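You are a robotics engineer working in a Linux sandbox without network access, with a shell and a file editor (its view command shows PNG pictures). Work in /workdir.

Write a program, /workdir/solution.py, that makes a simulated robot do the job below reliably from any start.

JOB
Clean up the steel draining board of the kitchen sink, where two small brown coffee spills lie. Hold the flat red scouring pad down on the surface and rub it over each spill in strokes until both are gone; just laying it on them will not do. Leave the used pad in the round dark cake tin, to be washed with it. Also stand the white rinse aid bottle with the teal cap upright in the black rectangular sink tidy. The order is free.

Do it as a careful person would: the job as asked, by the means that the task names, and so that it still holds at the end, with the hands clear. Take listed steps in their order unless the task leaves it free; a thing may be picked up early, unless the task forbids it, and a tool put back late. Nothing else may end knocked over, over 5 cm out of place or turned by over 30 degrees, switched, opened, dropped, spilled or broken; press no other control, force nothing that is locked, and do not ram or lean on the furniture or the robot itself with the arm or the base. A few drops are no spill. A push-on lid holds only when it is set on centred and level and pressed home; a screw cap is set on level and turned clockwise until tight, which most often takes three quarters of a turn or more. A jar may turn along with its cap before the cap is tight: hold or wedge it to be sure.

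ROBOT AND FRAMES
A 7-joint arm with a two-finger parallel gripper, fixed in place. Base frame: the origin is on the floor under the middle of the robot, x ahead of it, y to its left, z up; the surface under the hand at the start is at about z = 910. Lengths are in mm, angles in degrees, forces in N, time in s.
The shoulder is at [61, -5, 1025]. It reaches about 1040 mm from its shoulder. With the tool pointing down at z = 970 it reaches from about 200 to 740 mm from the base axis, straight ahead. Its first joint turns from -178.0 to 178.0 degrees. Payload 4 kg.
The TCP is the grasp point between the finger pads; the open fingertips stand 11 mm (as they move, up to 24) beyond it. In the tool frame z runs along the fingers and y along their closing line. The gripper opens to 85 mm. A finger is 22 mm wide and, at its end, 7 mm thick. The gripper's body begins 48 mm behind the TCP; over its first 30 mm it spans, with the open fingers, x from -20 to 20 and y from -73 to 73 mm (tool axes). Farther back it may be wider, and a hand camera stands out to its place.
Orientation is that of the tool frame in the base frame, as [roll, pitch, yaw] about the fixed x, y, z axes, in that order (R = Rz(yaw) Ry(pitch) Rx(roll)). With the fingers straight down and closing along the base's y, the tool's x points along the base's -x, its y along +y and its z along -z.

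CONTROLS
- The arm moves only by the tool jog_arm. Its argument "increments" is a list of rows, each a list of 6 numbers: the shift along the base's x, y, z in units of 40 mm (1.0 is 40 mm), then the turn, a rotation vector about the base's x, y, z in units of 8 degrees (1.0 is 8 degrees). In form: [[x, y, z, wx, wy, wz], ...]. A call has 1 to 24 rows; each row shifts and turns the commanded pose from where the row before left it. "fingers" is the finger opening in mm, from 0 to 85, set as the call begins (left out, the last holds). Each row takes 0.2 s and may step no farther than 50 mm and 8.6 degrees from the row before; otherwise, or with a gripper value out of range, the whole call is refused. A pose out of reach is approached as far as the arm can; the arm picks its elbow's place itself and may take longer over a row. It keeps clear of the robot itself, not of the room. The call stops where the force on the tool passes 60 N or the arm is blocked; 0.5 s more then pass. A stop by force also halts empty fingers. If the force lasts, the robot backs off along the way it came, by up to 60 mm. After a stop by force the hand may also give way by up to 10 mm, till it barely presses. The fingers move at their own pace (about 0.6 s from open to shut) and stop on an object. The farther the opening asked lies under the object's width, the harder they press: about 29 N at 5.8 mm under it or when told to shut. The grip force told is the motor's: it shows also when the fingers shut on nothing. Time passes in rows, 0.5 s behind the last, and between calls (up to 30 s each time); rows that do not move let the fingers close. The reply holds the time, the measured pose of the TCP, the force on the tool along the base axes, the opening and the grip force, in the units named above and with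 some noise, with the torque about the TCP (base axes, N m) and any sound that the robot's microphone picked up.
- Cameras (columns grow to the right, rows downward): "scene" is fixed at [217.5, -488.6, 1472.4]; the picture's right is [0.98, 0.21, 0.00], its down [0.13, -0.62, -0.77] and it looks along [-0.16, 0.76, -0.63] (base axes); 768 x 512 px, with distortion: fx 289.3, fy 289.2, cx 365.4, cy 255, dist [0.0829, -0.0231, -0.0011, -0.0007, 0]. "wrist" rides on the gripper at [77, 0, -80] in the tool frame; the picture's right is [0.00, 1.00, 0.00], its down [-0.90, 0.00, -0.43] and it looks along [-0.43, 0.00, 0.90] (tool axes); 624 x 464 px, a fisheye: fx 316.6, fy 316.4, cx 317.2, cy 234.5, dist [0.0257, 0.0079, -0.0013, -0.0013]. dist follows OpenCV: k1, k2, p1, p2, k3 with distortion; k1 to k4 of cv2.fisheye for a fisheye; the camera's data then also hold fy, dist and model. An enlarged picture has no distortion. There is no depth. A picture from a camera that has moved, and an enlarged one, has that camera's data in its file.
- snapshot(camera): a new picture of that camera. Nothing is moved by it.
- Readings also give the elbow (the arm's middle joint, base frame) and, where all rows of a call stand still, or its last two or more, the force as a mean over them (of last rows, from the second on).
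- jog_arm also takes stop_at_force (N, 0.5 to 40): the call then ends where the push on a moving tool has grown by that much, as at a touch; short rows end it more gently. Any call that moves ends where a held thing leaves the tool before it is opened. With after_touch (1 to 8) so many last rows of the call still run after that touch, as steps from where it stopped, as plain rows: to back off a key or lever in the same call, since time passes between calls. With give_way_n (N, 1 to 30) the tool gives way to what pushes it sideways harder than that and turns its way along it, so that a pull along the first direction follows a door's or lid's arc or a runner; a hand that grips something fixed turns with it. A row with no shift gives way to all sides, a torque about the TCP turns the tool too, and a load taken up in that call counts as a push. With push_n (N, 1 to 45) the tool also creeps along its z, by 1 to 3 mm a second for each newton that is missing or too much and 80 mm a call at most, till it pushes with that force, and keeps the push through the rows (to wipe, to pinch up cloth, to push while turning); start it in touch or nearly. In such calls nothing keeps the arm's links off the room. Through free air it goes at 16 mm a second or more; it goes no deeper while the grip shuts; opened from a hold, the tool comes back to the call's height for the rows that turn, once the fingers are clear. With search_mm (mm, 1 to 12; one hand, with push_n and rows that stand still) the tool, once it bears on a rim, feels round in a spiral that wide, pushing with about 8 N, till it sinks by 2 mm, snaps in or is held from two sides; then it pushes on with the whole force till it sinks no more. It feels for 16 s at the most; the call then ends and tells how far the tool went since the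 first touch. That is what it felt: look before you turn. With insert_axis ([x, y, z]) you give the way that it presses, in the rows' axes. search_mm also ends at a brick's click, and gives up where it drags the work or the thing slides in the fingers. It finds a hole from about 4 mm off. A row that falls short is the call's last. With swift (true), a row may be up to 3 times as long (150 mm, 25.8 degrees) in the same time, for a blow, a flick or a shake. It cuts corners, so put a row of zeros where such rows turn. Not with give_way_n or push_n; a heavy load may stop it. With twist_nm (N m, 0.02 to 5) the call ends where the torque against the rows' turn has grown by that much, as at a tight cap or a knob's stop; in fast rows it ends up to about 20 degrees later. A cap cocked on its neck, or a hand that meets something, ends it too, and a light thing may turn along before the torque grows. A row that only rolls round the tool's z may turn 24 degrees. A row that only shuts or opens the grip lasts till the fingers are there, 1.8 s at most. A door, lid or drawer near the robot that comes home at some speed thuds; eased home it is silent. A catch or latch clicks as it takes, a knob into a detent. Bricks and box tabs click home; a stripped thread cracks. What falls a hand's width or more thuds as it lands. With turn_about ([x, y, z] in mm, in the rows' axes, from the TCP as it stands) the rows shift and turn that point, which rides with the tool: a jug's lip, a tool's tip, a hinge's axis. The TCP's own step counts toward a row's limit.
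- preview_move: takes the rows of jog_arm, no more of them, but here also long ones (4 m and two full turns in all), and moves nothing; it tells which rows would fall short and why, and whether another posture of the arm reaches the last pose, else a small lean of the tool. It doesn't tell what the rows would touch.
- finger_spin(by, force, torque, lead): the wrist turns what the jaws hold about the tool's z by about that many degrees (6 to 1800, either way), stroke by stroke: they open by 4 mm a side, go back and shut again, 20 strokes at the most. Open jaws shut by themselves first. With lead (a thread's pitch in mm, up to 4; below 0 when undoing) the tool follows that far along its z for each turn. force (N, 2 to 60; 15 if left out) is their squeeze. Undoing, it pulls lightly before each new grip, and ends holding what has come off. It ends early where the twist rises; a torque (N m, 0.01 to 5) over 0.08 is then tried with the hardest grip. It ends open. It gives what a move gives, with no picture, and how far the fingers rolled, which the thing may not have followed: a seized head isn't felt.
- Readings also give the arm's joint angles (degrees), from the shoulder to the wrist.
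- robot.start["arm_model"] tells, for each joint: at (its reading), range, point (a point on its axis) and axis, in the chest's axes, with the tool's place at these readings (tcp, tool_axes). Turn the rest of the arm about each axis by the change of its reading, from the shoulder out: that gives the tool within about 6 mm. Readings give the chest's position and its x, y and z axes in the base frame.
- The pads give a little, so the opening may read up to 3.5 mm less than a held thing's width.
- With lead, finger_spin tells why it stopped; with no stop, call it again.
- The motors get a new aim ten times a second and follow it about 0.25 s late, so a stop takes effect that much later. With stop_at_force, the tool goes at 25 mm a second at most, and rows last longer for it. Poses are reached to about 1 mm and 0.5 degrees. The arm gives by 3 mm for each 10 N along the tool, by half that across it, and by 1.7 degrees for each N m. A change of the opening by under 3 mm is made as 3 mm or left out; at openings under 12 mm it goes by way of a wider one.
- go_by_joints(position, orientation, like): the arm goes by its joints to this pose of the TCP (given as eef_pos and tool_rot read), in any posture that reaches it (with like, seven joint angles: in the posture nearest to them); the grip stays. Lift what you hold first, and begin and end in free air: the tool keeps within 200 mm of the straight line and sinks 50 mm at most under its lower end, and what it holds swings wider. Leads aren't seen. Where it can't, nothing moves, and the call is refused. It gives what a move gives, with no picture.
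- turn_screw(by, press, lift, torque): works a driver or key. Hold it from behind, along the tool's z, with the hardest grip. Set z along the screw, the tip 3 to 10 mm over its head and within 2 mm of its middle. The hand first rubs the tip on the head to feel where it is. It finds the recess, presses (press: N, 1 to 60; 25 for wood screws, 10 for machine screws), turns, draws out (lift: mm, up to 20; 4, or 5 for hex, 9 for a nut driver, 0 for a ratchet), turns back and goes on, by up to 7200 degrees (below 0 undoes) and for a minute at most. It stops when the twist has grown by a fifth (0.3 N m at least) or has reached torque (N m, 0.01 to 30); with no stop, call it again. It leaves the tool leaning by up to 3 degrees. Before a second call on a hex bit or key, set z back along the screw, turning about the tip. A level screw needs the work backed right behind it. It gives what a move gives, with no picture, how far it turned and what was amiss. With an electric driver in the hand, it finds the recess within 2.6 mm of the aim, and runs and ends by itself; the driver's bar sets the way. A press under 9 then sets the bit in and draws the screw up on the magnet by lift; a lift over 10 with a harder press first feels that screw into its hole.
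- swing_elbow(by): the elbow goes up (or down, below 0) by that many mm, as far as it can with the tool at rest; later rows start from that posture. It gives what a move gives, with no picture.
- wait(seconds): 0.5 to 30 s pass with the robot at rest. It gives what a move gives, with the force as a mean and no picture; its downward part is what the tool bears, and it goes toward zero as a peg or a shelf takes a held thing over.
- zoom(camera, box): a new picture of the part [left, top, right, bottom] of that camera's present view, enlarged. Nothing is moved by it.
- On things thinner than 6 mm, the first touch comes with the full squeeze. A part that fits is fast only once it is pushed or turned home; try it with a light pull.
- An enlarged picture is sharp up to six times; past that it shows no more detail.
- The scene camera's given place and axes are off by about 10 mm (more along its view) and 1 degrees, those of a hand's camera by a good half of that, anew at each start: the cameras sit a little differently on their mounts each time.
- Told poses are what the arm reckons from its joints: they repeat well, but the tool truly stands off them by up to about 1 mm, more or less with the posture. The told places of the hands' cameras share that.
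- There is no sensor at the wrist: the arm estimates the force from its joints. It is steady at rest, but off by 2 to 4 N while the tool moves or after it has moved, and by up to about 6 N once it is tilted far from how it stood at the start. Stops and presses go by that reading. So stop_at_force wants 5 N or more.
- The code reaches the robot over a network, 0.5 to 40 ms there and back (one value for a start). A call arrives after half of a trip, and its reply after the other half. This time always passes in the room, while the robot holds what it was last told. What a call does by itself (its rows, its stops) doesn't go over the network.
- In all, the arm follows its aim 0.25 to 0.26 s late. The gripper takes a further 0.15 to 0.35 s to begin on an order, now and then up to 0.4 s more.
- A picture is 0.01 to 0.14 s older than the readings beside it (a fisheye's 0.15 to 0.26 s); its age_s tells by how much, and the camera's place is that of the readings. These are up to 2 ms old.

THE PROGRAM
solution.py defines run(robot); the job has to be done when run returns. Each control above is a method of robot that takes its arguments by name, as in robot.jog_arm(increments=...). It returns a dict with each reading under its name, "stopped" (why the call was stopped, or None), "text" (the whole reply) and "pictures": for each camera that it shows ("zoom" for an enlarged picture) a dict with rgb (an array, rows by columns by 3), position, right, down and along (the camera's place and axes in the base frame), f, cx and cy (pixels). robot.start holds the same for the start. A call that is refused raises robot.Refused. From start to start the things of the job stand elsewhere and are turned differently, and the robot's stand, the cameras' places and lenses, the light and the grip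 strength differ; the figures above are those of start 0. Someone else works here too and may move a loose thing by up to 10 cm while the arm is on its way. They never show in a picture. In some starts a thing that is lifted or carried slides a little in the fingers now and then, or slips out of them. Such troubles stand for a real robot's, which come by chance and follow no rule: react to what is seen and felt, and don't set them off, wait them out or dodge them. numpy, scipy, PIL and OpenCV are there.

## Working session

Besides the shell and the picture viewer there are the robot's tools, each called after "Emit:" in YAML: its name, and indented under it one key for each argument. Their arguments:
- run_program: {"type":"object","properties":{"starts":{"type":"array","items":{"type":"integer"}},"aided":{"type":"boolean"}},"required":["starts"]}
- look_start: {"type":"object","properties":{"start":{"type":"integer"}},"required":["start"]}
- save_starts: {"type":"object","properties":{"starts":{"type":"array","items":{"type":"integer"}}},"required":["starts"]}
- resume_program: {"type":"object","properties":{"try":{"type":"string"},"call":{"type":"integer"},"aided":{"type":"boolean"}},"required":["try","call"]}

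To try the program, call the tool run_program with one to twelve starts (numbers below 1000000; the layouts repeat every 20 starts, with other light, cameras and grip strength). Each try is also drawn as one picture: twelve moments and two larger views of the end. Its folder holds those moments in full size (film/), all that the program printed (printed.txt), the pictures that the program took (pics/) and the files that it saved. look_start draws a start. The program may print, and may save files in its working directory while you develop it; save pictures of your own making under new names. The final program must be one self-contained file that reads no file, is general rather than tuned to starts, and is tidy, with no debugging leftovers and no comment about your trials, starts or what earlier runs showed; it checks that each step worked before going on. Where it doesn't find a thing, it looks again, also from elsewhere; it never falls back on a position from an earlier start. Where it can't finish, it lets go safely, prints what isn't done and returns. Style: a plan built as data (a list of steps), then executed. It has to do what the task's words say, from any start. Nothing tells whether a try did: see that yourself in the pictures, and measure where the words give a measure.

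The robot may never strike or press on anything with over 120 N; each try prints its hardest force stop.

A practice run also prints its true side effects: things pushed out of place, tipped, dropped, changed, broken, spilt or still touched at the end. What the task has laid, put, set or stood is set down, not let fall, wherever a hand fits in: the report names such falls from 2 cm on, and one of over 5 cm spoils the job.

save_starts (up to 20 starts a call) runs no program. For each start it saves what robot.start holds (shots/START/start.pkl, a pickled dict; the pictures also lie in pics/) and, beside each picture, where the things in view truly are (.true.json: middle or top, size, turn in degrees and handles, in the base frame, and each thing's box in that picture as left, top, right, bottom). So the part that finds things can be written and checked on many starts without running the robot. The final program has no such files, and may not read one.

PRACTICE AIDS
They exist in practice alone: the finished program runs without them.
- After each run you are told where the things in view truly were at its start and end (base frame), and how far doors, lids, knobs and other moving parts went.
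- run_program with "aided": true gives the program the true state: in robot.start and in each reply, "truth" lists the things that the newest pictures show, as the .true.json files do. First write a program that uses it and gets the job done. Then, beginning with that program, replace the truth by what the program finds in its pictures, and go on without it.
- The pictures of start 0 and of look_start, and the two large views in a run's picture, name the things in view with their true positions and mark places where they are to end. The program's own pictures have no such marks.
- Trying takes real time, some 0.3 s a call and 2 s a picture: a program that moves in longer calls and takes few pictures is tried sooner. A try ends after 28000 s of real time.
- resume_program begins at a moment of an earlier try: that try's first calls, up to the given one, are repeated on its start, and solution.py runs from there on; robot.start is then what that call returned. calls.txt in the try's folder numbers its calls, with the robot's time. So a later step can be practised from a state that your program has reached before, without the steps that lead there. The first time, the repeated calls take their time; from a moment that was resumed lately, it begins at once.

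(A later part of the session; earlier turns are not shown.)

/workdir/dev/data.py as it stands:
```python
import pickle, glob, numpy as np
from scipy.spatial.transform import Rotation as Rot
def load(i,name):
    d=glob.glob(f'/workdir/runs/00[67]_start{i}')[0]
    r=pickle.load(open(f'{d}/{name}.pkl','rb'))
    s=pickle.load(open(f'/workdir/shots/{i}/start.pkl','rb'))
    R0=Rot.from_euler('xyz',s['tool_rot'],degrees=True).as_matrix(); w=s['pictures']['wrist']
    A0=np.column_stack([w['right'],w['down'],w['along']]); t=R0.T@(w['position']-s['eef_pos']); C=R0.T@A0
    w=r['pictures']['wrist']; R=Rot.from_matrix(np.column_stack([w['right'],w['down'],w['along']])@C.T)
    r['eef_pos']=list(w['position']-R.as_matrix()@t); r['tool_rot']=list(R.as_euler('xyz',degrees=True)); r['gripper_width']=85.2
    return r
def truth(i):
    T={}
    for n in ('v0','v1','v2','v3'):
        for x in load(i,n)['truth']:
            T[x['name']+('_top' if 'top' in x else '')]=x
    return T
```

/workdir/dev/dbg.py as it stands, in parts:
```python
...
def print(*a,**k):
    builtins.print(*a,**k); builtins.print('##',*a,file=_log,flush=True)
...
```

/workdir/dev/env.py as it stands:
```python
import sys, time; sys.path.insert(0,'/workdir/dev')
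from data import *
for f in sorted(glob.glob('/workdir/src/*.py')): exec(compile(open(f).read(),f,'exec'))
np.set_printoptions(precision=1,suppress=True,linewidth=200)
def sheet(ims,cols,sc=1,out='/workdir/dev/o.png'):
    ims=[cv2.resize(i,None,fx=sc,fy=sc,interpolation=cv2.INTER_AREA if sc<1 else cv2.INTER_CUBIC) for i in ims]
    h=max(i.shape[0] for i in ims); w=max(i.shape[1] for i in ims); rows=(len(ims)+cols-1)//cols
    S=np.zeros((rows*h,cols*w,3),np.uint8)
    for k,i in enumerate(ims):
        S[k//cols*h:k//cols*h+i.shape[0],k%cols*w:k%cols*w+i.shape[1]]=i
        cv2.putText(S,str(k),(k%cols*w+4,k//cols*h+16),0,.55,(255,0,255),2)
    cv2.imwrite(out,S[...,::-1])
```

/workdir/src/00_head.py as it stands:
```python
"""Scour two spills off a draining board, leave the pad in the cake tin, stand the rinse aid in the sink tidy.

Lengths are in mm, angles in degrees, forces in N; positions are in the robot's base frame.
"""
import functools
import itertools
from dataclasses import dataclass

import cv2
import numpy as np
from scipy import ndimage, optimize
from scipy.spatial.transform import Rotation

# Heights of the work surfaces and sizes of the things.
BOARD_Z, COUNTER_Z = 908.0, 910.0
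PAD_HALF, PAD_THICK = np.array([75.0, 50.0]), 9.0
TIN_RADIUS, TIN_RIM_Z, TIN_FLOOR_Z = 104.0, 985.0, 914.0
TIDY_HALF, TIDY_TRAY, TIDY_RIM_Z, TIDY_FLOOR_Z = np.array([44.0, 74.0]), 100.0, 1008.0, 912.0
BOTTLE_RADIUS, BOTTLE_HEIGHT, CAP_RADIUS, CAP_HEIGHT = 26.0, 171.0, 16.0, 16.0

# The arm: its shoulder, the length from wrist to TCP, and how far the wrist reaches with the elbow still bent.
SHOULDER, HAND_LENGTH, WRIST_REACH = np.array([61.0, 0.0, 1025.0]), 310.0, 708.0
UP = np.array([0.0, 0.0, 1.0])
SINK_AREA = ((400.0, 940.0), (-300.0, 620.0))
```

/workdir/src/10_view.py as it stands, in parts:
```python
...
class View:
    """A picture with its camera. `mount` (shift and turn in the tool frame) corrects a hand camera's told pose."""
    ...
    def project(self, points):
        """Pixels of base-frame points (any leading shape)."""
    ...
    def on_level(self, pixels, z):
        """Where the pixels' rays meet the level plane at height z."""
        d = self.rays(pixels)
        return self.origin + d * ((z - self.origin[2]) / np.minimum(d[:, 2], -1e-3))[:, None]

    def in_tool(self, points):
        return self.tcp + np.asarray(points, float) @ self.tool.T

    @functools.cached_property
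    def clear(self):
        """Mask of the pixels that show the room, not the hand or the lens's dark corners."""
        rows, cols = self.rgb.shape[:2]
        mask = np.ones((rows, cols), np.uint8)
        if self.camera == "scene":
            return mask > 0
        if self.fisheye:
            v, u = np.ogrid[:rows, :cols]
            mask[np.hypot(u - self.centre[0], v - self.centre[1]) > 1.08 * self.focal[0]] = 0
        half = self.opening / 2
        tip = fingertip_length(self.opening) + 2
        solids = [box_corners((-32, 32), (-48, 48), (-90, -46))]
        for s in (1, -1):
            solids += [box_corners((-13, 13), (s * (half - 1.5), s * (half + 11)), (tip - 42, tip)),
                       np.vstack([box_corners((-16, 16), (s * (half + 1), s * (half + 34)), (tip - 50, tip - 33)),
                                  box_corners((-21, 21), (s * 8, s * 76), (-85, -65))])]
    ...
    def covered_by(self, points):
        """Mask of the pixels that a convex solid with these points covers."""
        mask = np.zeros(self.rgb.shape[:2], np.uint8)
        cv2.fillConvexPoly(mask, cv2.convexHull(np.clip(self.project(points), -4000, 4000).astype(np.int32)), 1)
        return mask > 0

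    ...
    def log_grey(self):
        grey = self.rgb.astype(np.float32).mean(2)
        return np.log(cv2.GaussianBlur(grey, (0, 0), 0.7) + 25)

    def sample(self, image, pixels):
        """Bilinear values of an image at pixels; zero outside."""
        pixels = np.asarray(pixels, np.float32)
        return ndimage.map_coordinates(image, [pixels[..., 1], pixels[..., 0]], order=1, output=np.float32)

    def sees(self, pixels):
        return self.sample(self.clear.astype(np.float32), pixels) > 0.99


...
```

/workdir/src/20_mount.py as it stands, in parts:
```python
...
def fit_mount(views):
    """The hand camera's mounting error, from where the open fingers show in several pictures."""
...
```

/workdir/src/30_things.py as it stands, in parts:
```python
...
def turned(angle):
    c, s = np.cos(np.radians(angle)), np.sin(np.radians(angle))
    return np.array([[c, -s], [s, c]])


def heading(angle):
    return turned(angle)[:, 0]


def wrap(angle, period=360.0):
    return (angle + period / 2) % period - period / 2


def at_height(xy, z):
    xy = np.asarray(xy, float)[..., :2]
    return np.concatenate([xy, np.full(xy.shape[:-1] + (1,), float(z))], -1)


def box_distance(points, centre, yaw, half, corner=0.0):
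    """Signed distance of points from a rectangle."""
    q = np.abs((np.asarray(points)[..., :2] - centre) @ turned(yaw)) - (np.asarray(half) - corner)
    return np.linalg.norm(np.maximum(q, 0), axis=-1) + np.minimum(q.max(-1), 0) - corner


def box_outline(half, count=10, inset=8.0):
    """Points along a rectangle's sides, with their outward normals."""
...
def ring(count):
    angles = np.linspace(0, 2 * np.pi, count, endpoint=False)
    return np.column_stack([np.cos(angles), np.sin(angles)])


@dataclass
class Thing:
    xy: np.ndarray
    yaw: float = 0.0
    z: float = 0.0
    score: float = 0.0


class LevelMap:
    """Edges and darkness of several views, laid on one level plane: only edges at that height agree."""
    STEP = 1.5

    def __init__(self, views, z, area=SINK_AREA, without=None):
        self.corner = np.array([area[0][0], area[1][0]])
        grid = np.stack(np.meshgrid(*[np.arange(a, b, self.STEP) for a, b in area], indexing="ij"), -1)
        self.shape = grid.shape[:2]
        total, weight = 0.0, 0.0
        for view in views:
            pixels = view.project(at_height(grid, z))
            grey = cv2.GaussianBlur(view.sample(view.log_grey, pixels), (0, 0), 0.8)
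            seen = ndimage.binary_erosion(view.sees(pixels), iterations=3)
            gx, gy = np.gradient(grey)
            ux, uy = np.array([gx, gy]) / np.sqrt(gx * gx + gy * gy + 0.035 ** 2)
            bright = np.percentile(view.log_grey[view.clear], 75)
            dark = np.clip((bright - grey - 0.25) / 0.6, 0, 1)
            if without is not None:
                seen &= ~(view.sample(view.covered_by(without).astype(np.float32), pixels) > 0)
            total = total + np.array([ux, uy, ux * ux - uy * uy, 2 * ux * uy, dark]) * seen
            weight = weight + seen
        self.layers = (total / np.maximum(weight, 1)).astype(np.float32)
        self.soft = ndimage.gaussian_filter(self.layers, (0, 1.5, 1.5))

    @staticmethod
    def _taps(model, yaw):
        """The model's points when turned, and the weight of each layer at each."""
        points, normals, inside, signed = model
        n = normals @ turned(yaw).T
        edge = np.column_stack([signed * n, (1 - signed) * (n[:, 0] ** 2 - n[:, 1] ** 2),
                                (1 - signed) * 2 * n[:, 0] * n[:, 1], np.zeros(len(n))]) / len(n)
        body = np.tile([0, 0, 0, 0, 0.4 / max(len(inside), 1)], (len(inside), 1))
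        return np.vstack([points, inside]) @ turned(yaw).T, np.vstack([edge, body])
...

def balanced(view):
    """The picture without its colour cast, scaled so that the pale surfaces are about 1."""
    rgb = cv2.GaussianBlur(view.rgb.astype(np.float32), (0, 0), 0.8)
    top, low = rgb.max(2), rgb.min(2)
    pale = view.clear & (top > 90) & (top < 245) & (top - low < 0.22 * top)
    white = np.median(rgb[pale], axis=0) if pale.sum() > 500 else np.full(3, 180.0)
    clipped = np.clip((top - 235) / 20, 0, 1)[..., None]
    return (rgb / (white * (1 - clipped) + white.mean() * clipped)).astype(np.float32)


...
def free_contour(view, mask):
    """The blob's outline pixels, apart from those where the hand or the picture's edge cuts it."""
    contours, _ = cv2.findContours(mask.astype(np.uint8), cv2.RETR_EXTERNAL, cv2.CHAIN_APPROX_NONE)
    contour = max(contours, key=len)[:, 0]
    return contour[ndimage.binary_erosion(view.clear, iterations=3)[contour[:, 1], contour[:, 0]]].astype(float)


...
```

View /workdir/dev/o.png

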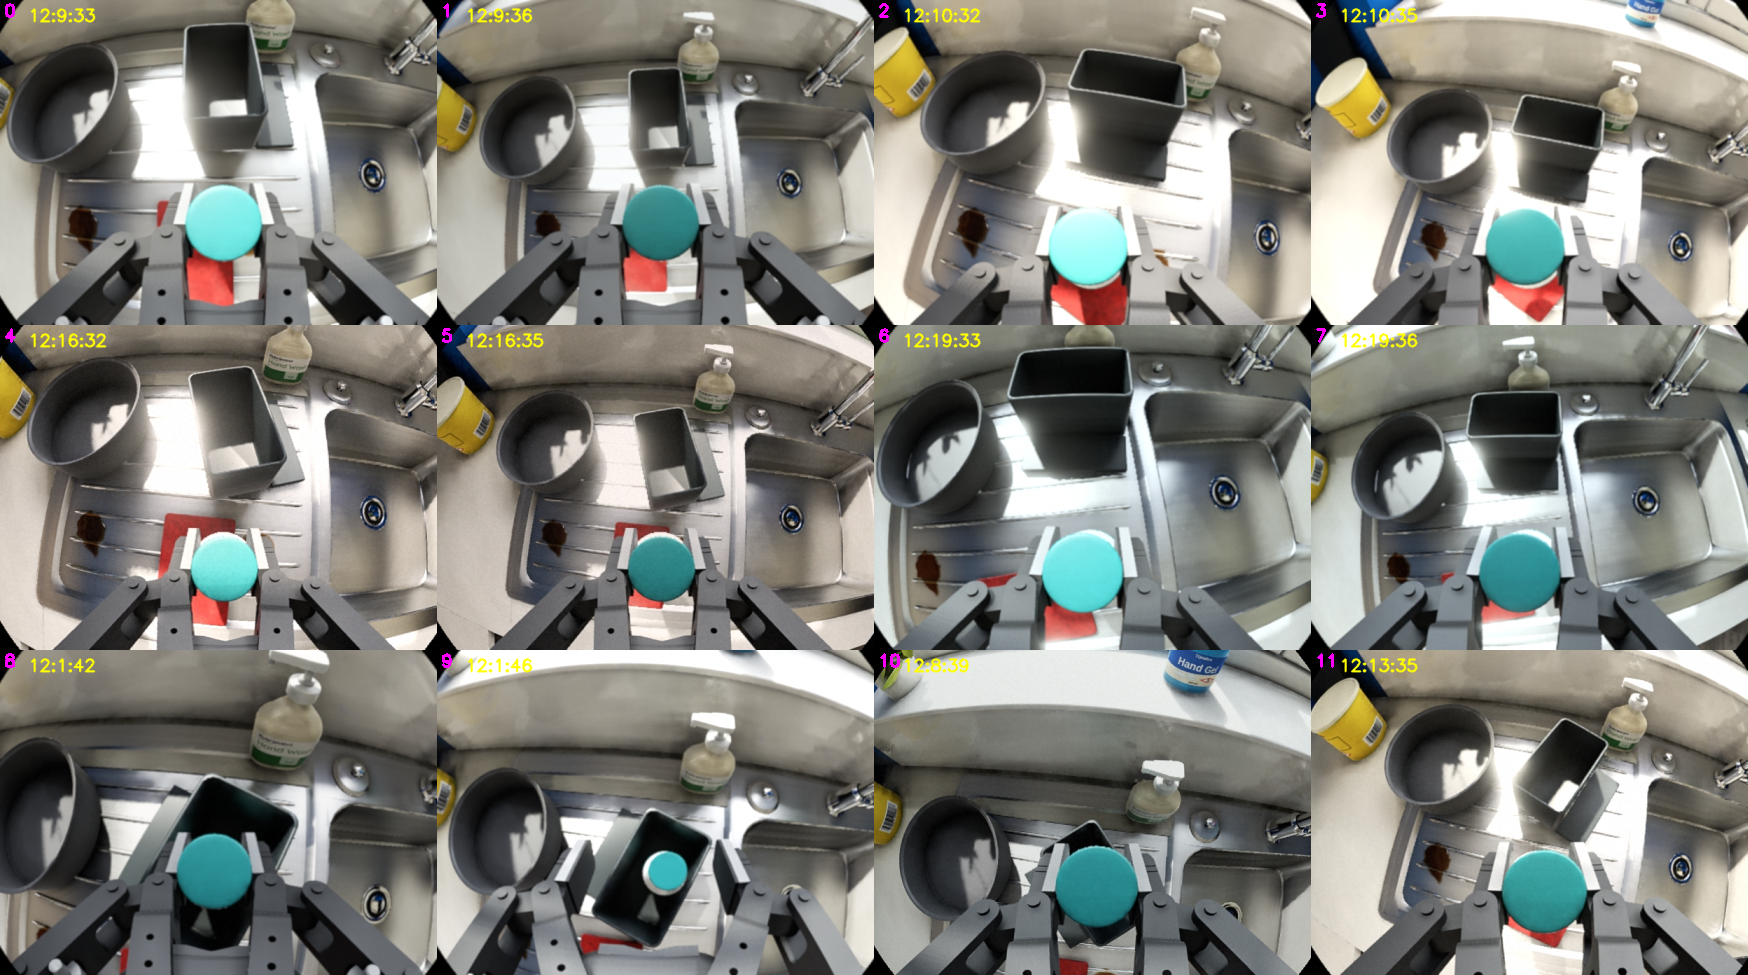

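```bash
cd /workdir; python3 - <<'E'
p='src/10_view.py'; s=open(p).read()
s=s.replace('''    def sample(self, image, pixels):''','''    @functools.cached_property
    def edges(self):
        return ndimage.gaussian_filter(edge_layers(self.log_grey, 0.03), (0, 1, 1))

    @functools.cached_property
    def well_clear(self):
        return ndimage.binary_erosion(self.clear, iterations=3)

    def sample(self, image, pixels):''')
s=s.replace('''        return self.sample(self.clear.astype(np.float32), pixels) > 0.99
''','''        return self.sample(self.well_clear.view(np.uint8), pixels) > 0.99


def edge_layers(grey, faint):
    """The unit gradient along both picture axes, and the same at twice the angle, which has no sign."""
    g0, g1 = np.gradient(grey)
    u0, u1 = np.array([g0, g1]) / np.sqrt(g0 * g0 + g1 * g1 + faint ** 2)
    return np.array([u0, u1, u0 * u0 - u1 * u1, 2 * u0 * u1])
''')
open(p,'w').write(s)

p='src/30_things.py'; s=open(p).read()
a=s.index("class LevelMap:"); b=s.index("def balanced(view)")
s=s[:a]+'''@dataclass
class Vessel:
    """A dark open vessel: points of its rim with their outward normals, and the outline of a tray at its foot."""
    rim: np.ndarray
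    normals: np.ndarray
    rim_z: float
    taper: float
    yaws: tuple = (0.0,)
    tray: tuple = ()


def tray_outline():
    points, normals = box_outline([TIDY_TRAY, TIDY_HALF[1] + 1], 14, 4)
    outer = points[:, 0] > TIDY_HALF[0] + 8
    return points[outer], normals[outer]


TIN = Vessel(ring(60) * (TIN_RADIUS - 0.5), ring(60), TIN_RIM_Z, 3.0)
TIDY = Vessel(*box_outline(TIDY_HALF - 1.5, 12), TIDY_RIM_Z, 0.0, tuple(np.arange(0, 180, 6.0)), tray_outline())


def edge_evidence(view, points, normals):
    """For points on level edges: how clearly it gets brighter outwards, how clearly any edge runs there, and if seen."""
    out = at_height(normals, 0)
    pixels, beside, ahead = view.project(np.array([points, points + out, points + np.cross(UP, out)]))
    across = (ahead - pixels)[:, ::-1] * [1, -1]
    across *= (np.sign(((beside - pixels) * across).sum(1)) / (np.linalg.norm(across, axis=1) + 1e-9))[:, None]
    n1, n0 = across.T
    u0, u1, cos2, sin2 = (view.sample(layer, pixels) for layer in view.edges)
    return u0 * n0 + u1 * n1, cos2 * (n0 * n0 - n1 * n1) + sin2 * 2 * n0 * n1, view.sees(pixels)


def vessel_match(views, vessel, pose):
    """How well the views show the vessel at a pose (x, y, yaw), and the share of its edges that they could show."""
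    turn = turned(pose[2]).T
    rim, normals = vessel.rim @ turn + pose[:2], vessel.normals @ turn
    values, seen = [], []
    for view in views:
        front = ((view.origin[:2] - rim) * normals).sum(1) > 0
        foot = front & ~((vessel.normals[:, 0] > 0.9) & bool(vessel.tray))
        points = [at_height(rim, vessel.rim_z), at_height((rim - normals * vessel.taper)[foot], BOARD_Z + 3)]
        outward = [normals, normals[foot]]
        if vessel.tray:
            tray = at_height(vessel.tray[0] @ turn + pose[:2], BOARD_Z + 3)
            shares = np.linspace(0, (vessel.rim_z - BOARD_Z) / (view.origin[2] - BOARD_Z), 5)[:, None, None]
            open_view = box_distance(tray + shares * (view.origin - tray), pose[:2], pose[2], TIDY_HALF).min(0) > 2
            points.append(tray[open_view])
            outward.append((vessel.tray[1] @ turn)[open_view])
        brighter, edge, shown = edge_evidence(view, np.vstack(points), np.vstack(outward))
        inner = np.pad(front, (0, len(edge) - len(front)))
        values.append(np.where(inner, edge, 0.6 * brighter + 0.4 * edge)[shown])
        seen.append(shown.mean())
    values = np.concatenate(values)
    return values.sum() / (len(values) + 8), max(seen)


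def fit_vessel(views, vessel, pose):
    """The best match near a pose."""
    pose = np.array(pose, float)
    fit = optimize.minimize(lambda p: -vessel_match(views, vessel, p)[0], pose, method="Nelder-Mead",
                            options={"initial_simplex": np.vstack([pose, pose + 3 * np.eye(3)]),
                                     "xatol": 0.3, "fatol": 5e-3, "maxfev": 90})
    return Thing(fit.x[:2], wrap(fit.x[2]), vessel.rim_z, -fit.fun)


def vessel_guesses(views, vessel, count=8):
    """Likely poses, from the views laid on the level of the rim: only edges at that height agree between them."""
    step, margin = 3.0, 40
    grid = np.stack(np.meshgrid(*[np.arange(a, b, step) for a, b in SINK_AREA], indexing="ij"), -1)
    total, weight = 0.0, 0.0
    for view in views:
        pixels = view.project(at_height(grid, vessel.rim_z))
        grey, seen = view.sample(cv2.GaussianBlur(view.log_grey, (0, 0), 1), pixels), view.sees(pixels)
        dark = np.clip((np.percentile(view.log_grey[view.clear], 75) - grey - 0.25) / 0.6, 0, 1)
        total, weight = total + np.vstack([edge_layers(grey, 0.06), dark[None]]) * seen, weight + seen
    layers = ndimage.gaussian_filter((total / np.maximum(weight, 1)).astype(np.float32), (0, 0.8, 0.8))
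    guesses = []
    for yaw in vessel.yaws:
        rim, (n0, n1) = vessel.rim @ turned(yaw).T, (vessel.normals @ turned(yaw).T).T
        taps = [(rim, 0.5 * n0), (rim, 0.5 * n1), (rim, 0.5 * (n0 * n0 - n1 * n1)), (rim, n0 * n1), (rim * 0.75, 0.3)]
        scores = 0.0
        for layer, (points, weights) in zip(layers, taps):
            kernel = np.zeros((2 * margin + 1,) * 2, np.float32)
            np.add.at(kernel, tuple(np.rint(points / step).astype(int).T + margin), weights)
            scores = scores + cv2.filter2D(layer, -1, kernel, borderType=cv2.BORDER_CONSTANT)
        peaks = np.argwhere(scores == ndimage.maximum_filter(scores, 5))
        guesses += [(scores[i, j], *grid[i, j], yaw) for i, j in peaks[np.argsort(-scores[tuple(peaks.T)])[:count]]]
    return [guess[1:] for guess in sorted(guesses, reverse=True)[:count * min(len(vessel.yaws), 3)]]


def find_vessel(views, vessel, least=0.0):
    poses = [(x, y, yaw + flip) for x, y, yaw in vessel_guesses(views, vessel) for flip in (0, 180)[:1 + bool(vessel.tray)]]
    poses.sort(key=lambda pose: -np.prod(vessel_match(views, vessel, np.array(pose))))
    best = max((fit_vessel(views, vessel, pose) for pose in poses[:6]), key=lambda thing: thing.score)
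    return best if best.score >= least else None


def cylinder_points(xy, radius, bottom, top):
    return np.vstack([at_height(xy + ring(24) * radius, z) for z in (bottom, top)])


'''+s[b:]
s=s.replace("contour[ndimage.binary_erosion(view.clear, iterations=3)[contour[:, 1], contour[:, 0]]]","contour[view.well_clear[contour[:, 1], contour[:, 0]]]")
open(p,'w').write(s)
E
cat >> dev/env.py <<'E'
import os
_M={}
def views_of(run): return sorted(int(f[4:7]) for f in os.listdir(f'/workdir/runs/{run}') if f.startswith('view'))
def raw(run,n): return pickle.load(open(f'/workdir/runs/{run}/view{n:03d}.pkl','rb'))
def mount_of(run):
    if run not in _M: _M[run]=fit_mount([View(raw(run,n)) for n in views_of(run)[:3]])[0]
    return _M[run]
def V(run,n):
    v=View(raw(run,n),mount=mount_of(run))
    if 25<v.opening<34 and v.reply['grip_force']>10:
        top=v.tcp[2]+19
        v.clear[v.covered_by(cylinder_points(v.tcp[:2],29,top-171,top-35))]=False
        v.clear[v.covered_by(cylinder_points(v.tcp[:2],19,top-35,top))]=False
    return v
def true_pose(r,name):
    for x in r['truth'] or []:
        if x['name']==name and 'centre' in x:
            c=np.array(x['centre'][:2])
            return np.r_[c-27*heading(x['yaw']),x['yaw']] if name=='sink tidy' else np.r_[c+[0,1],0]
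E
cat > dev/t12.py <<'E'
exec(open('/workdir/dev/env.py').read())
from multiprocessing import Pool
def job(run):
    ns=views_of(run); out=[]
    vs={n:V(run,n) for n in ns if n<60}
    held=[n for n in vs if vs[n].opening<34]
    sets=[ns[:3]]+[[n] for n in ns[:3]]+[[n] for n in held[2:6]]+[[held[-1]+4]]
    for S in sets:
        if S[0] not in vs: continue
        W=[vs[n] for n in S]; line=f'{run} {S} '
        for name,ves in (('sink tidy',TIDY),('cake tin',TIN)):
            tp=true_pose(W[0].reply,name)
            if tp is None: line+=' | none'; continue
            t=time.time(); f=find_vessel(W,ves); t=time.time()-t
            loc=fit_vessel(W,ves,tp); seen=vessel_match(W,ves,tp)[1]
            rng=np.random.default_rng(0); wrong=[]
            for k in range(6):
                q=tp+np.r_[rng.uniform(25,100)*heading(rng.uniform(0,360)),0]; w=fit_vessel(W,ves,q)
                if np.linalg.norm(w.xy-tp[:2])>12: wrong.append(w.score)
            e=f.xy-tp[:2]; bad=np.linalg.norm(e)>10 or (ves is TIDY and abs(wrap(f.yaw-tp[2]))>8)
            line+=f' | seen {seen:.2f} loc {loc.score:.2f} {loc.xy-tp[:2]} wrong {max(wrong):.2f} glob {f.score:.2f}'+(f' BAD {e} {wrap(f.yaw-tp[2]):.0f}' if bad else '')
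        out.append(line)
    return '\n'.join(out)
runs=[os.path.basename(d) for d in sorted(glob.glob('/workdir/runs/012_*'))]
t=time.time()
with Pool(os.cpu_count()) as p: print('\n'.join(p.map(job,runs)))
print(time.time()-t,os.cpu_count())
E
python3 dev/t12.py > dev/t12.txt; cut -c10- dev/t12.txt | head -60; tail -1 dev/t12.txt
```

```text
1 [5, 8, 11]  | seen 1.00 loc 0.69 [ 0.5 -0.5] wrong 0.21 glob 0.69 | seen 1.00 loc 0.52 [-1.7  1. ] wrong 0.09 glob 0.52
1 [5]  | seen 1.00 loc 0.65 [ 0.8 -0.5] wrong 0.25 glob 0.65 | seen 1.00 loc 0.57 [-0.9  0.5] wrong 0.34 glob 0.57
1 [8]  | seen 0.97 loc 0.66 [-1.3 -0.9] wrong 0.29 glob 0.66 | seen 1.00 loc 0.50 [-0.6 -7.7] wrong 0.20 glob 0.50
1 [11]  | seen 0.68 loc 0.66 [ 1.5 -0.7] wrong 0.32 glob 0.73 BAD [1.7 0.6] -179 | seen 1.00 loc 0.48 [3.2 3. ] wrong 0.32 glob 0.49
1 [32]  | seen 1.00 loc 0.65 [ 0.6 -0.7] wrong 0.33 glob 0.65 | seen 1.00 loc 0.42 [-1.3 -6.2] wrong 0.17 glob 0.41 BAD [  3.8 -11.3] -2
1 [35]  | seen 0.90 loc 0.58 [ 0.8 -0.3] wrong 0.21 glob 0.58 | seen 1.00 loc 0.53 [-6.8 -1.7] wrong 0.22 glob 0.53
1 [38]  | seen 0.15 loc 0.40 [0.4 1. ] wrong 0.16 glob 0.31 BAD [ 53.4 274.6] 1 | seen 0.69 loc 0.62 [0.8 0.4] wrong 0.26 glob 0.62
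1 [42]  | seen 0.44 loc 0.58 [1.9 1.5] wrong 0.17 glob 0.33 BAD [ 20.9 192.8] 44 | seen 0.61 loc 0.54 [ 2.  -6.3] wrong 0.19 glob 0.56
1 [46]  | seen 0.49 loc 0.58 [ 0.1 -1. ] wrong 0.24 glob 0.35 BAD [ 34.5 226.1] 12 | seen 0.66 loc 0.57 [1.6 1.2] wrong 0.26 glob 0.57
10 [5, 8, 11]  | seen 1.00 loc 0.70 [-2.9 -1.4] wrong 0.32 glob 0.70 | seen 1.00 loc 0.50 [-1.4  0.6] wrong 0.10 glob 0.50
10 [5]  | seen 1.00 loc 0.62 [-3.5  0.6] wrong 0.40 glob 0.62 | seen 1.00 loc 0.56 [-2.5  0. ] wrong 0.17 glob 0.56
10 [8]  | seen 1.00 loc 0.69 [-3.  -2.2] wrong 0.40 glob 0.69 | seen 1.00 loc 0.48 [-3.4 -3.6] wrong 0.21 glob 0.49
10 [11]  | seen 1.00 loc 0.74 [-1.4  0.1] wrong 0.35 glob 0.74 | seen 1.00 loc 0.48 [1.2 1.3] wrong 0.09 glob 0.47
10 [32]  | seen 1.00 loc 0.53 [-3.1  0.9] wrong 0.30 glob 0.53 | seen 1.00 loc 0.42 [-2.3 -3.2] wrong 0.18 glob 0.42
10 [35]  | seen 0.93 loc 0.54 [-3.3 -2.1] wrong 0.35 glob 0.54 | seen 1.00 loc 0.52 [-3.7 -2. ] wrong 0.18 glob 0.52
10 [38]  | seen 0.24 loc 0.47 [-0.1 -4.2] wrong 0.26 glob 0.38 BAD [-34.4 194. ] -108 | seen 0.55 loc 0.64 [-1.1 -0.5] wrong 0.52 glob 0.64
13 [5, 8, 11]  | seen 1.00 loc 0.65 [-1.7  1.5] wrong 0.18 glob 0.65 | seen 1.00 loc 0.48 [-6.  -0.6] wrong 0.07 glob 0.40
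13 [5]  | seen 1.00 loc 0.62 [-0.8  1.4] wrong 0.21 glob 0.62 | seen 1.00 loc 0.50 [-5.5  1.3] wrong 0.17 glob 0.50
13 [8]  | seen 1.00 loc 0.65 [-1.8  1.6] wrong 0.27 glob 0.65 | seen 1.00 loc 0.52 [ 3.7 -4.5] wrong 0.19 glob 0.50
13 [11]  | seen 1.00 loc 0.59 [-1.9  1.4] wrong 0.19 glob 0.59 | seen 1.00 loc 0.46 [3.5 5.1] wrong 0.06 glob 0.46
13 [32]  | seen 0.97 loc 0.58 [-1.1  1.6] wrong 0.17 glob 0.58 | seen 1.00 loc 0.44 [-0.6 -3.1] wrong 0.16 glob 0.49
13 [35]  | seen 0.91 loc 0.61 [-1.   2.4] wrong 0.18 glob 0.31 BAD [-30.1 210.4] 1 | seen 1.00 loc 0.44 [ 0.1 -2.5] wrong 0.18 glob 0.37 BAD [4.6 9. ] 1
13 [38]  | seen 0.00 loc 0.00 [0. 0.] wrong 0.24 glob 0.33 BAD [ 22.5 208.5] -5 | seen 0.53 loc 0.52 [-1.3 -4.3] wrong 0.12 glob 0.52
13 [42]  | seen 0.05 loc 0.25 [-1.3  1.8] wrong 0.18 glob 0.27 BAD [ 22.7 171.9] -135 | seen 0.36 loc 0.40 [ 3.9 -0.9] wrong 0.19 glob 0.44
13 [46]  | seen 0.36 loc 0.58 [-1.   2.9] wrong 0.22 glob 0.28 BAD [ 21.  246.9] -173 | seen 0.49 loc 0.54 [-1.9 -5.2] wrong 0.34 glob 0.50 BAD [ 1.3 10. ] 1
16 [5, 8, 11]  | seen 1.00 loc 0.67 [-1.1 -0.4] wrong 0.26 glob 0.67 | seen 1.00 loc 0.50 [-7.2 -1. ] wrong 0.07 glob 0.50
16 [5]  | seen 1.00 loc 0.69 [-0.8 -0.1] wrong 0.27 glob 0.69 | seen 1.00 loc 0.49 [-0.3  2.6] wrong 0.11 glob 0.50
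16 [8]  | seen 1.00 loc 0.61 [-1.8 -0.3] wrong 0.20 glob 0.61 | seen 1.00 loc 0.51 [-6.3 -1.7] wrong 0.09 glob 0.37
16 [11]  | seen 1.00 loc 0.62 [-0.7 -1.2] wrong 0.28 glob 0.62 | seen 1.00 loc 0.41 [3.3 2.7] wrong 0.30 glob 0.45
16 [32]  | seen 1.00 loc 0.48 [ 0.7 -2.7] wrong 0.23 glob 0.48 | seen 1.00 loc 0.46 [-7.9 -1.6] wrong 0.12 glob 0.46
16 [35]  | seen 1.00 loc 0.58 [ 0.4 -0.9] wrong 0.20 glob 0.58 | seen 1.00 loc 0.46 [-6.2 -0.2] wrong 0.19 glob 0.39
16 [38]  | seen 0.38 loc 0.58 [ 0.2 -0.9] wrong 0.24 glob 0.27 BAD [ 15.6 232.8] -4 | seen 0.80 loc 0.42 [2.5 5.9] wrong 0.14 glob 0.42
16 [42]  | seen 0.52 loc 0.56 [ 1.5 -3. ] wrong 0.25 glob 0.27 BAD [ 24.  192.8] 166 | seen 0.80 loc 0.49 [-4.1 -2.9] wrong 0.12 glob 0.48
16 [46]  | seen 0.60 loc 0.58 [-0.3  1.2] wrong 0.27 glob 0.63 BAD [-0.7  2. ] -180 | seen 0.80 loc 0.40 [1.2 6.9] wrong 0.18 glob 0.45
17 [5, 8, 11]  | seen 1.00 loc 0.62 [-2.4 -1.2] wrong 0.25 glob 0.63 | seen 1.00 loc 0.52 [-2.2 -1.1] wrong 0.07 glob 0.52
17 [5]  | seen 1.00 loc 0.52 [-3.  -1.4] wrong 0.34 glob 0.52 | seen 1.00 loc 0.53 [-2.3 -1. ] wrong 0.11 glob 0.47 BAD [-11.5  -1.6] 4
17 [8]  | seen 1.00 loc 0.71 [-3.  -0.8] wrong 0.35 glob 0.71 | seen 1.00 loc 0.52 [-3.  -0.7] wrong 0.04 glob 0.52
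17 [11]  | seen 0.86 loc 0.59 [-1.6  1.3] wrong 0.25 glob 0.59 | seen 1.00 loc 0.41 [ 1.3 -1.5] wrong 0.09 glob 0.46
17 [32]  | seen 1.00 loc 0.52 [-4.2  0.9] wrong 0.26 glob 0.52 BAD [-4.1  1. ] 180 | seen 1.00 loc 0.41 [-4.4 -3.8] wrong 0.13 glob 0.41
17 [35]  | seen 1.00 loc 0.58 [-3.5  0. ] wrong 0.24 glob 0.60 BAD [-3.9  0.2] 180 | seen 1.00 loc 0.48 [-3.7 -1.5] wrong 0.18 glob 0.48
17 [38]  | seen 0.31 loc 0.45 [-0.5 -1.1] wrong 0.11 glob 0.30 BAD [ 24.9 288.8] 79 | seen 0.68 loc 0.56 [-1.9  0.6] wrong 0.25 glob 0.56
17 [42]  | seen 0.56 loc 0.46 [-1.3  1.6] wrong 0.22 glob 0.33 BAD [ 34.5 204.8] 72 | seen 0.61 loc 0.56 [-0.9 -6. ] wrong 0.17 glob 0.56
17 [46]  | seen 0.49 loc 0.49 [-1.5 -1.3] wrong 0.19 glob 0.33 BAD [ 48.4 233.7] 51 | seen 0.71 loc 0.53 [-1.6  1.1] wrong 0.26 glob 0.53
19 [5, 8, 11]  | seen 1.00 loc 0.66 [ 2.6 -1.8] wrong 0.34 glob 0.66 | seen 1.00 loc 0.42 [-7.6 -0.9] wrong 0.12 glob 0.43
19 [5]  | seen 1.00 loc 0.70 [ 3.6 -3.5] wrong 0.31 glob 0.70 | seen 1.00 loc 0.38 [-7.2  3.1] wrong 0.16 glob 0.38
19 [8]  | seen 1.00 loc 0.74 [ 0.9 -1.7] wrong 0.30 glob 0.74 | seen 0.95 loc 0.54 [-1.9 -3.4] wrong 0.13 glob 0.50
19 [11]  | seen 0.88 loc 0.57 [6.4 0.7] wrong 0.31 glob 0.60 | seen 0.93 loc 0.42 [-2.9  2.8] wrong 0.22 glob 0.43
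19 [33]  | seen 1.00 loc 0.56 [-2.2 -0.7] wrong 0.25 glob 0.56 | seen 0.90 loc 0.51 [-5.6 -6.5] wrong 0.16 glob 0.33 BAD [ -0.3 -19.3] 2
19 [36]  | seen 1.00 loc 0.64 [-1.1 -1.3] wrong 0.22 glob 0.64 | seen 1.00 loc 0.51 [-5.1 -6.1] wrong 0.19 glob 0.51
19 [39]  | seen 0.04 loc 0.40 [ 1.7 -3.5] wrong 0.47 glob 0.29 BAD [  72.2 -164.1] 7 | seen 0.41 loc 0.56 [  0.1 -10. ] wrong 0.31 glob 0.57 BAD [  0.  -10.2] -3
19 [43]  | seen 0.32 loc 0.61 [ 0.6 -0.4] wrong 0.35 glob 0.30 BAD [ 51.3 145.3] -173 | seen 0.25 loc 0.47 [-1.2 -7.3] wrong 0.39 glob 0.39
19 [47]  | seen 0.27 loc 0.69 [-0.4 -3.3] wrong 0.26 glob 0.55 BAD [-2.4 -3.3] 179 | seen 0.35 loc 0.59 [-0.3 -9.4] wrong 0.18 glob 0.52 BAD [ -4.1 -19.8] 1
2 [5, 8, 11]  | seen 1.00 loc 0.60 [4.1 1. ] wrong 0.33 glob 0.61 BAD [0.1 2.6] -180 | seen 1.00 loc 0.54 [-2.5  1. ] wrong 0.08 glob 0.48
2 [5]  | seen 1.00 loc 0.64 [ 4.  -0.1] wrong 0.39 glob 0.64 | seen 1.00 loc 0.57 [1.  3.1] wrong 0.09 glob 0.57
2 [8]  | seen 1.00 loc 0.61 [1.3 1. ] wrong 0.37 glob 0.61 | seen 1.00 loc 0.53 [-2.  -0.5] wrong 0.10 glob 0.53
2 [11]  | seen 0.68 loc 0.49 [0. 7.] wrong 0.29 glob 0.49 | seen 1.00 loc 0.50 [-3.1  6. ] wrong 0.08 glob 0.50
2 [32]  | seen 1.00 loc 0.60 [0.7 1.6] wrong 0.23 glob 0.63 BAD [0.5 2.3] 179 | seen 1.00 loc 0.54 [-3.1  0.5] wrong 0.25 glob 0.54
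2 [35]  | seen 1.00 loc 0.61 [5.2 2.7] wrong 0.17 glob 0.64 BAD [2.2 2.1] 180 | seen 1.00 loc 0.57 [-0.2  1.5] wrong 0.23 glob 0.39 BAD [10.6  8.7] -0
2 [38]  | seen 0.04 loc 0.35 [ 5.8 -0.9] wrong 0.15 glob 0.37 BAD [ 51.1 229.8] 44 | seen 0.57 loc 0.58 [-2.7  0.6] wrong 0.25 glob 0.62
2 [42]  | seen 0.45 loc 0.39 [ 0.8 -1.1] wrong 0.20 glob 0.29 BAD [ 19.3 197.3] 74 | seen 0.51 loc 0.59 [-5.5 -3.7] wrong 0.15 glob 0.59
50.189637422561646 2
```

```bash
cd /workdir; cat > dev/t13.py <<'E'
exec(open('/workdir/dev/env.py').read())
runs=[os.path.basename(d) for d in sorted(glob.glob('/workdir/runs/012_*'))]
data=[]
for run in runs:
    ns=views_of(run)
    W=[V(run,n) for n in ns[:3]]; data.append((W,true_pose(W[0].reply,'cake tin')))
for r in (99,101,103,105):
  for z in (981,985,989):
    row=[]
    for taper in (0,4,8):
        ves=Vessel(ring(60)*r,ring(60),z,taper)
        F=[fit_vessel(W,ves,tp+[2,1,0]) for W,tp in data[:8]]
        E=np.array([f.xy-tp[:2] for f,(W,tp) in zip(F,data)])
        row.append(f'{np.mean([f.score for f in F]):.2f} {E.mean(0)} {E.std(0)}')
    print(r,z,' | '.join(row))
W,tp=data[0]
ims=[]
for v in W:
    im=cv2.resize(v.rgb,None,fx=3,fy=3,interpolation=cv2.INTER_CUBIC)
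    for rr,z,c in ((103.5,985,(255,0,0)),(100.5,911,(0,255,0))):
        for p in v.project(at_height(tp[:2]+ring(60)*rr,z)): cv2.circle(im,tuple(((p+.5)*3).astype(int)),2,c,-1)
    c=(v.project(at_height(tp[:2],950))*3).astype(int); c=np.maximum(c,330); ims.append(im[c[1]-330:c[1]+330,c[0]-330:c[0]+330])
sheet(ims,3,0.9)
E
python3 dev/t13.py
```

```text
99 981 0.55 [ 1.2 -0.5] [2.2 2.3] | 0.53 [ 2.2 -0.7] [2.7 1.5] | 0.51 [ 1.6 -0. ] [2.1 2.2]
99 985 0.52 [ 0.8 -2.6] [3.5 3. ] | 0.48 [ 1.1 -1.6] [3.3 3.1] | 0.45 [ 2.  -1.1] [2.8 2.9]
99 989 0.48 [-0.5 -3.3] [4.6 3.7] | 0.46 [-0.7 -3.1] [5.  4.6] | 0.40 [ 0.8 -0.1] [3.8 5.5]
101 981 0.56 [-0.  -1.5] [2.7 2.3] | 0.52 [ 0.6 -1.8] [2.1 2.8] | 0.50 [ 1.2 -1.8] [1.6 2.8]
101 985 0.51 [-0.2 -2.6] [4.4 3.3] | 0.49 [-0.1 -1. ] [3.1 3.8] | 0.45 [ 0.4 -0.7] [3.6 4.9]
101 989 0.48 [-3.1 -0.6] [4.4 2.7] | 0.42 [1.2 0.4] [2.5 3.8] | 0.40 [-0.2  2.3] [2.8 2.5]
103 981 0.53 [ 0.8 -1.4] [2.7 3. ] | 0.49 [ 2.3 -0.8] [2.5 2.9] | 0.47 [ 1.9 -0.9] [2.1 3. ]
103 985 0.50 [-1.5  1. ] [3.1 1.8] | 0.46 [-0.4  0.7] [3.5 2.5] | 0.43 [1. 2.] [2.2 3.2]
103 989 0.54 [-1.5 -0.3] [4.1 1.9] | 0.50 [-1.6 -0.6] [3.4 1.9] | 0.47 [-1.3 -0.5] [4.1 2.1]
105 981 0.50 [0.4 2.9] [3.6 2. ] | 0.47 [0.9 2.1] [4.2 2. ] | 0.44 [0.4 1.7] [4.5 2.4]
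105 985 0.56 [-0.6  0.6] [4.1 2. ] | 0.50 [-0.1 -0.7] [4.4 3.7] | 0.48 [0.7 1.4] [1.9 2.4]
105 989 0.54 [-2.  -1.1] [4.  1.7] | 0.53 [-2.3 -1.8] [4.4 1.9] | 0.47 [-1.  -2.6] [4.6 3.8]
```

View /workdir/dev/o.png

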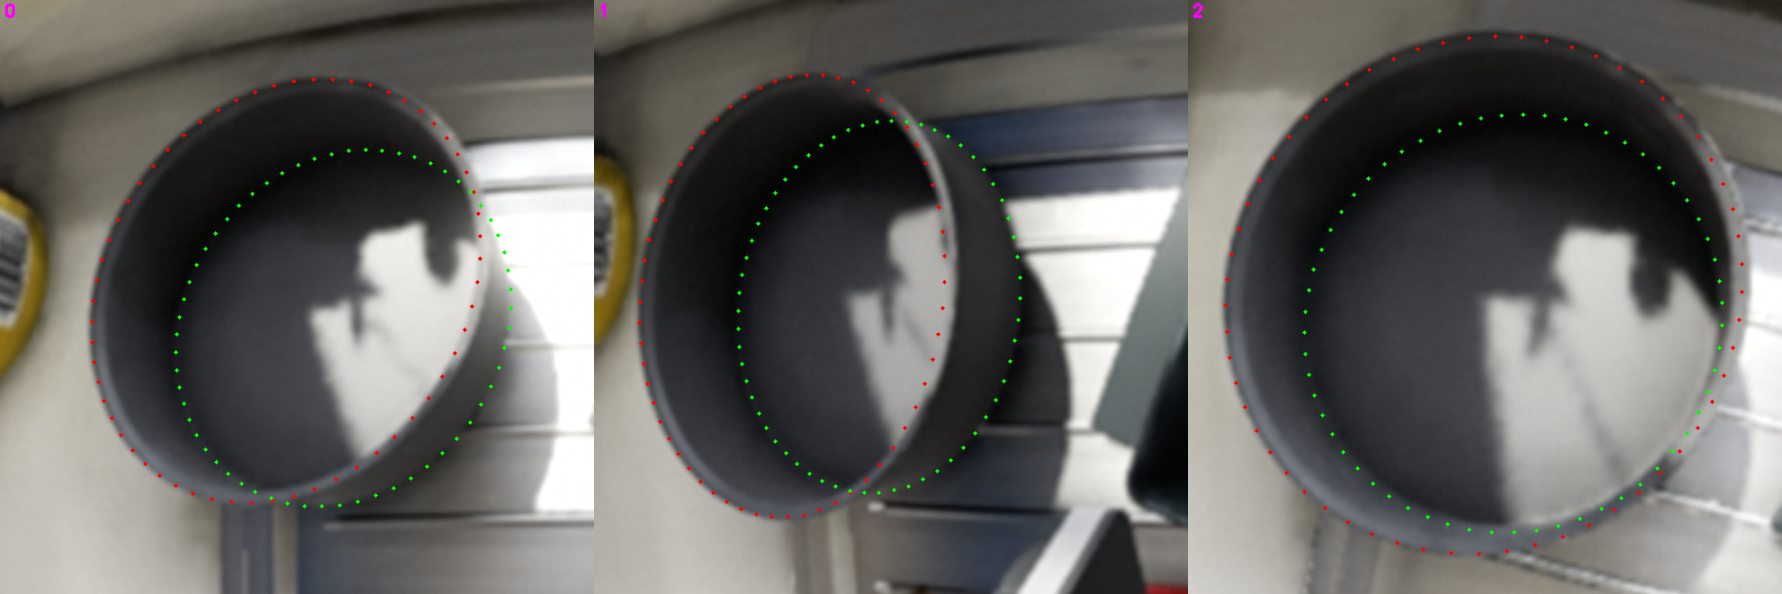

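```bash
cd /workdir; python3 - <<'E'
p='src/30_things.py'; s=open(p).read()
a=s.index("@dataclass\nclass Vessel:"); b=s.index("def fit_vessel")
s=s[:a]+'''@dataclass
class Vessel:
    """A dark open vessel: the edges of its rim and foot as points with outward normals, and the turns to try."""
    rim: tuple
    foot: tuple
    rim_z: float
    yaws: tuple


def circles(*radii):
    return np.vstack([ring(40) * radius for radius in radii]), np.vstack([ring(40)] * len(radii))


TIN = Vessel(circles(TIN_RADIUS, TIN_RADIUS - 5.5), circles(TIN_RADIUS - 1), TIN_RIM_Z, (0.0,))
TIDY = Vessel(box_outline(TIDY_HALF - 1.5, 12), box_outline(TIDY_HALF - 1.5, 6), TIDY_RIM_Z, tuple(range(0, 180, 6)))


def placed(outline, pose, z):
    """An outline's points and normals in the base frame, for a pose (x, y, yaw)."""
    turn = turned(pose[2]).T
    return at_height(outline[0] @ turn + pose[:2], z), at_height(outline[1] @ turn, 0)


def edge_evidence(view, points, normals):
    """For points on level edges: how clearly an outline of something dark runs there, or any edge, and which are seen."""
    pixels, beside, ahead = view.project(np.array([points, points + normals, points + np.cross(UP, normals)]))
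    across = (ahead - pixels)[:, ::-1] * [1, -1]
    across *= (np.sign(((beside - pixels) * across).sum(1)) / (np.linalg.norm(across, axis=1) + 1e-9))[:, None]
    n1, n0 = across.T
    u0, u1, cos2, sin2 = (view.sample(layer, pixels) for layer in view.edges)
    edge = cos2 * (n0 * n0 - n1 * n1) + sin2 * 2 * n0 * n1
    return 0.6 * (u0 * n0 + u1 * n1) + 0.4 * edge, edge, view.sees(pixels)


def vessel_match(views, vessel, pose):
    """How well the views show the vessel at a pose, and the share of its edges that the best of them has in sight."""
    points, normals = np.concatenate([placed(vessel.rim, pose, vessel.rim_z), placed(vessel.foot, pose, BOARD_Z + 3)], 1)
    on_rim = points[:, 2] > BOARD_Z + 10
    values, seen = [], []
    for view in views:
        front = ((view.origin - points) * normals).sum(1) > 0
        outline, edge, shown = edge_evidence(view, points, normals)
        values.append(np.where(front & on_rim, edge, outline)[shown & (front | on_rim)])
        seen.append(shown[on_rim].mean())
    values = np.concatenate(values)
    return values.sum() / (len(values) + 8), max(seen)


'''+s[b:]
s=s.replace("        rim, (n0, n1) = vessel.rim @ turned(yaw).T, (vessel.normals @ turned(yaw).T).T\n","        rim, (n0, n1) = vessel.rim[0] @ turned(yaw).T, (vessel.rim[1] @ turned(yaw).T).T\n")
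a=s.index("def find_vessel"); b=s.index("def cylinder_points")
s=s[:a]+'''def find_vessel(views, vessel):
    poses = sorted(np.array(vessel_guesses(views, vessel)), key=lambda pose: -np.prod(vessel_match(views, vessel, pose)))
    return max((fit_vessel(views, vessel, pose) for pose in poses[:5]), key=lambda thing: thing.score)


def tray_side(views, tidy):
    """The heading from the tidy's box to the flat tray at its foot."""
    points, normals = box_outline([TIDY_TRAY, TIDY_HALF[1] + 1], 24, 4)
    outer = points[:, 0] > TIDY_HALF[0] + 8
    sides, scores = [tidy.yaw, tidy.yaw + 180], []
    for yaw in sides:
        evidence = [edge_evidence(view, *placed((points[outer], normals[outer]), [*tidy.xy, yaw], BOARD_Z + 3))
                    for view in views]
        scores.append(np.mean([outline * shown for outline, _, shown in evidence]))
    print("tray", scores)
    if max(scores) < 0.15:  # out of sight, so it lies behind the box
        scores = [heading(yaw) @ (tidy.xy - views[0].origin[:2]) for yaw in sides]
    return wrap(sides[int(np.argmax(scores))])


'''+s[b:]
open(p,'w').write(s)
p='src/00_head.py'; s=open(p).read()
s=s.replace("104.0, 985.0, 914.0","105.5, 984.0, 914.0")
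open(p,'w').write(s)
E
cat > dev/t13.py <<'E'
exec(open('/workdir/dev/env.py').read())
runs=[os.path.basename(d) for d in sorted(glob.glob('/workdir/runs/012_*'))]
data=[]
for run in runs:
    ns=views_of(run)
    W=[V(run,n) for n in ns[:3]]; data.append((W,true_pose(W[0].reply,'cake tin')))
for r in (104.5,105.5,106.5):
  for z in (982,984,986):
    row=[]
    for w in (4,5.5,7):
        ves=Vessel(circles(r,r-w),circles(r-1.5),z,(0,))
        F=[fit_vessel(W,ves,tp+[2,1,0]) for W,tp in data[:10]]
        E=np.array([f.xy-tp[:2] for f,(W,tp) in zip(F,data)])
        row.append(f'{np.mean([f.score for f in F]):.2f} {E.mean(0)} {E.std(0)}')
    print(r,z,' | '.join(row))
import builtins
M=pickle.load(open('/workdir/dev/mounts.pkl','rb'))
for i in range(20):
    m=M[i]; m=m[0] if isinstance(m,tuple) else m
    vs=[View(load(i,n),mount=m) for n in ('v0','v1','v2')]
    T=truth(i); tp=true_pose({'truth':[T['sink tidy']]},'sink tidy')
    f=find_vessel(vs,TIDY); S=[]
    print=lambda *a: S.append(a[1])
    y=tray_side(vs,f); print=builtins.print
    g=find_vessel(vs,TIN)
    print(i,f'{f.score:.2f}',f.xy-tp[:2],round(wrap(y-tp[2])),tp[2],np.round(S[0],2).tolist(),f'tin {g.score:.2f}',g.xy-T['cake tin']['centre'][:2])
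E
python3 dev/t13.py
```

```text
104.5 982 0.51 [-3.2 -1.1] [3. 2.] | 0.53 [ 0.6 -1.7] [1.4 1. ] | 0.52 [ 0.6 -2.2] [1.5 1.4]
104.5 984 0.50 [-4.1 -0.2] [1.2 1.8] | 0.52 [ 0.2 -1.3] [1.4 1.2] | 0.53 [-0.2 -1. ] [2.7 1.7]
104.5 986 0.48 [-1.9 -0.2] [2.7 2.1] | 0.51 [-0.  -1.3] [1.4 1.3] | 0.53 [ 0.7 -1.7] [1.8 2.3]
105.5 982 0.49 [-2.   1.2] [3.  1.8] | 0.52 [ 1.  -0.8] [2.  2.2] | 0.54 [ 1.7 -0.8] [1.8 1.9]
105.5 984 0.48 [-1.4  1.1] [3. 2.] | 0.51 [ 0.3 -0.6] [1.9 1.2] | 0.54 [ 1.  -1.4] [1.5 2.7]
105.5 986 0.48 [-0.4  1.7] [2.4 1.6] | 0.48 [ 0.1 -1.3] [1.7 1.6] | 0.52 [ 0.6 -1.3] [1.8 1.3]
106.5 982 0.48 [-0.1  2.7] [2.9 1.4] | 0.51 [1.  0.1] [1.9 1.2] | 0.54 [ 1.8 -0.2] [1.7 1.4]
106.5 984 0.49 [-0.5  2.3] [3.5 1.9] | 0.48 [-0.5  0.4] [2.8 1.1] | 0.52 [ 1.  -0.6] [2.2 1.2]
106.5 986 0.49 [-1.   1.4] [3.6 1.6] | 0.47 [-1.4  0.5] [2.9 1.8] | 0.48 [-0.2 -1.6] [1.8 1.8]
0 0.76 [-1.4  0.2] 1 102.0 [0.6, 0.17] tin 0.46 [-6.5  5.4]
1 0.74 [ 1.3 -0.8] 1 68.0 [0.47, 0.01] tin 0.56 [ 1.2 -0.1]
2 0.77 [-0.  4.] 0 18.0 [0.22, -0.0] tin 0.58 [1.9 3.6]
3 0.62 [-2.   1.3] 0 -175.0 [0.03, 0.5] tin 0.51 [-1.5 -1.1]
4 0.69 [-2.6 -3.1] 1 3.0 [0.3, 0.01] tin 0.51 [-1.8 -4.6]
5 0.61 [-1.6  1.5] 0 -180.0 [0.6, 0.16] tin 0.48 [-0.7 -1.2]
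6 0.73 [ 2.5 -1.1] 0 70.0 [0.36, 0.16] tin 0.50 [ 3.1 -0.2]
7 0.68 [-0.7  0.1] 0 158.0 [0.59, 0.04] tin 0.56 [ 0.7 -0.1]
8 0.69 [-0.9 -2.7] 0 130.0 [0.64, 0.22] tin 0.50 [ 0.5 -2.6]
9 0.74 [1.4 0. ] 0 -87.0 [0.09, 0.19] tin 0.58 [ 2.7 -1.9]
10 0.63 [-0.7 -4. ] 0 180.0 [0.16, 0.71] tin 0.55 [ 1.4 -3. ]
11 0.66 [-0.9 -1. ] 0 -162.0 [-0.11, 0.69] tin 0.59 [0.8 0.3]
12 0.78 [1.3 0.5] 0 -75.0 [0.0, 0.34] tin 0.59 [ 3.6 -0.1]
13 0.64 [-3.   2.2] -1 -113.0 [-0.1, 0.48] tin 0.50 [-0.7  1.5]
14 0.67 [0.6 0.1] 1 174.0 [0.7, 0.24] tin 0.52 [ 0.4 -0.7]
15 0.62 [-0.4  3.6] 0 164.0 [0.53, 0.07] tin 0.54 [1.1 0.6]
16 0.73 [-2.1  2.9] 1 -73.0 [-0.04, 0.31] tin 0.50 [-0.2  2.5]
17 0.71 [-3.5  2.4] 0 16.0 [0.45, 0.04] tin 0.49 [-2.3  0.9]
18 0.66 [-1.3 -0.7] 0 -170.0 [-0.01, 0.66] tin 0.50 [-1.4  0. ]
19 0.64 [ 3.3 -0.6] 1 173.0 [0.12, 0.62] tin 0.43 [-2.2  0.8]
```

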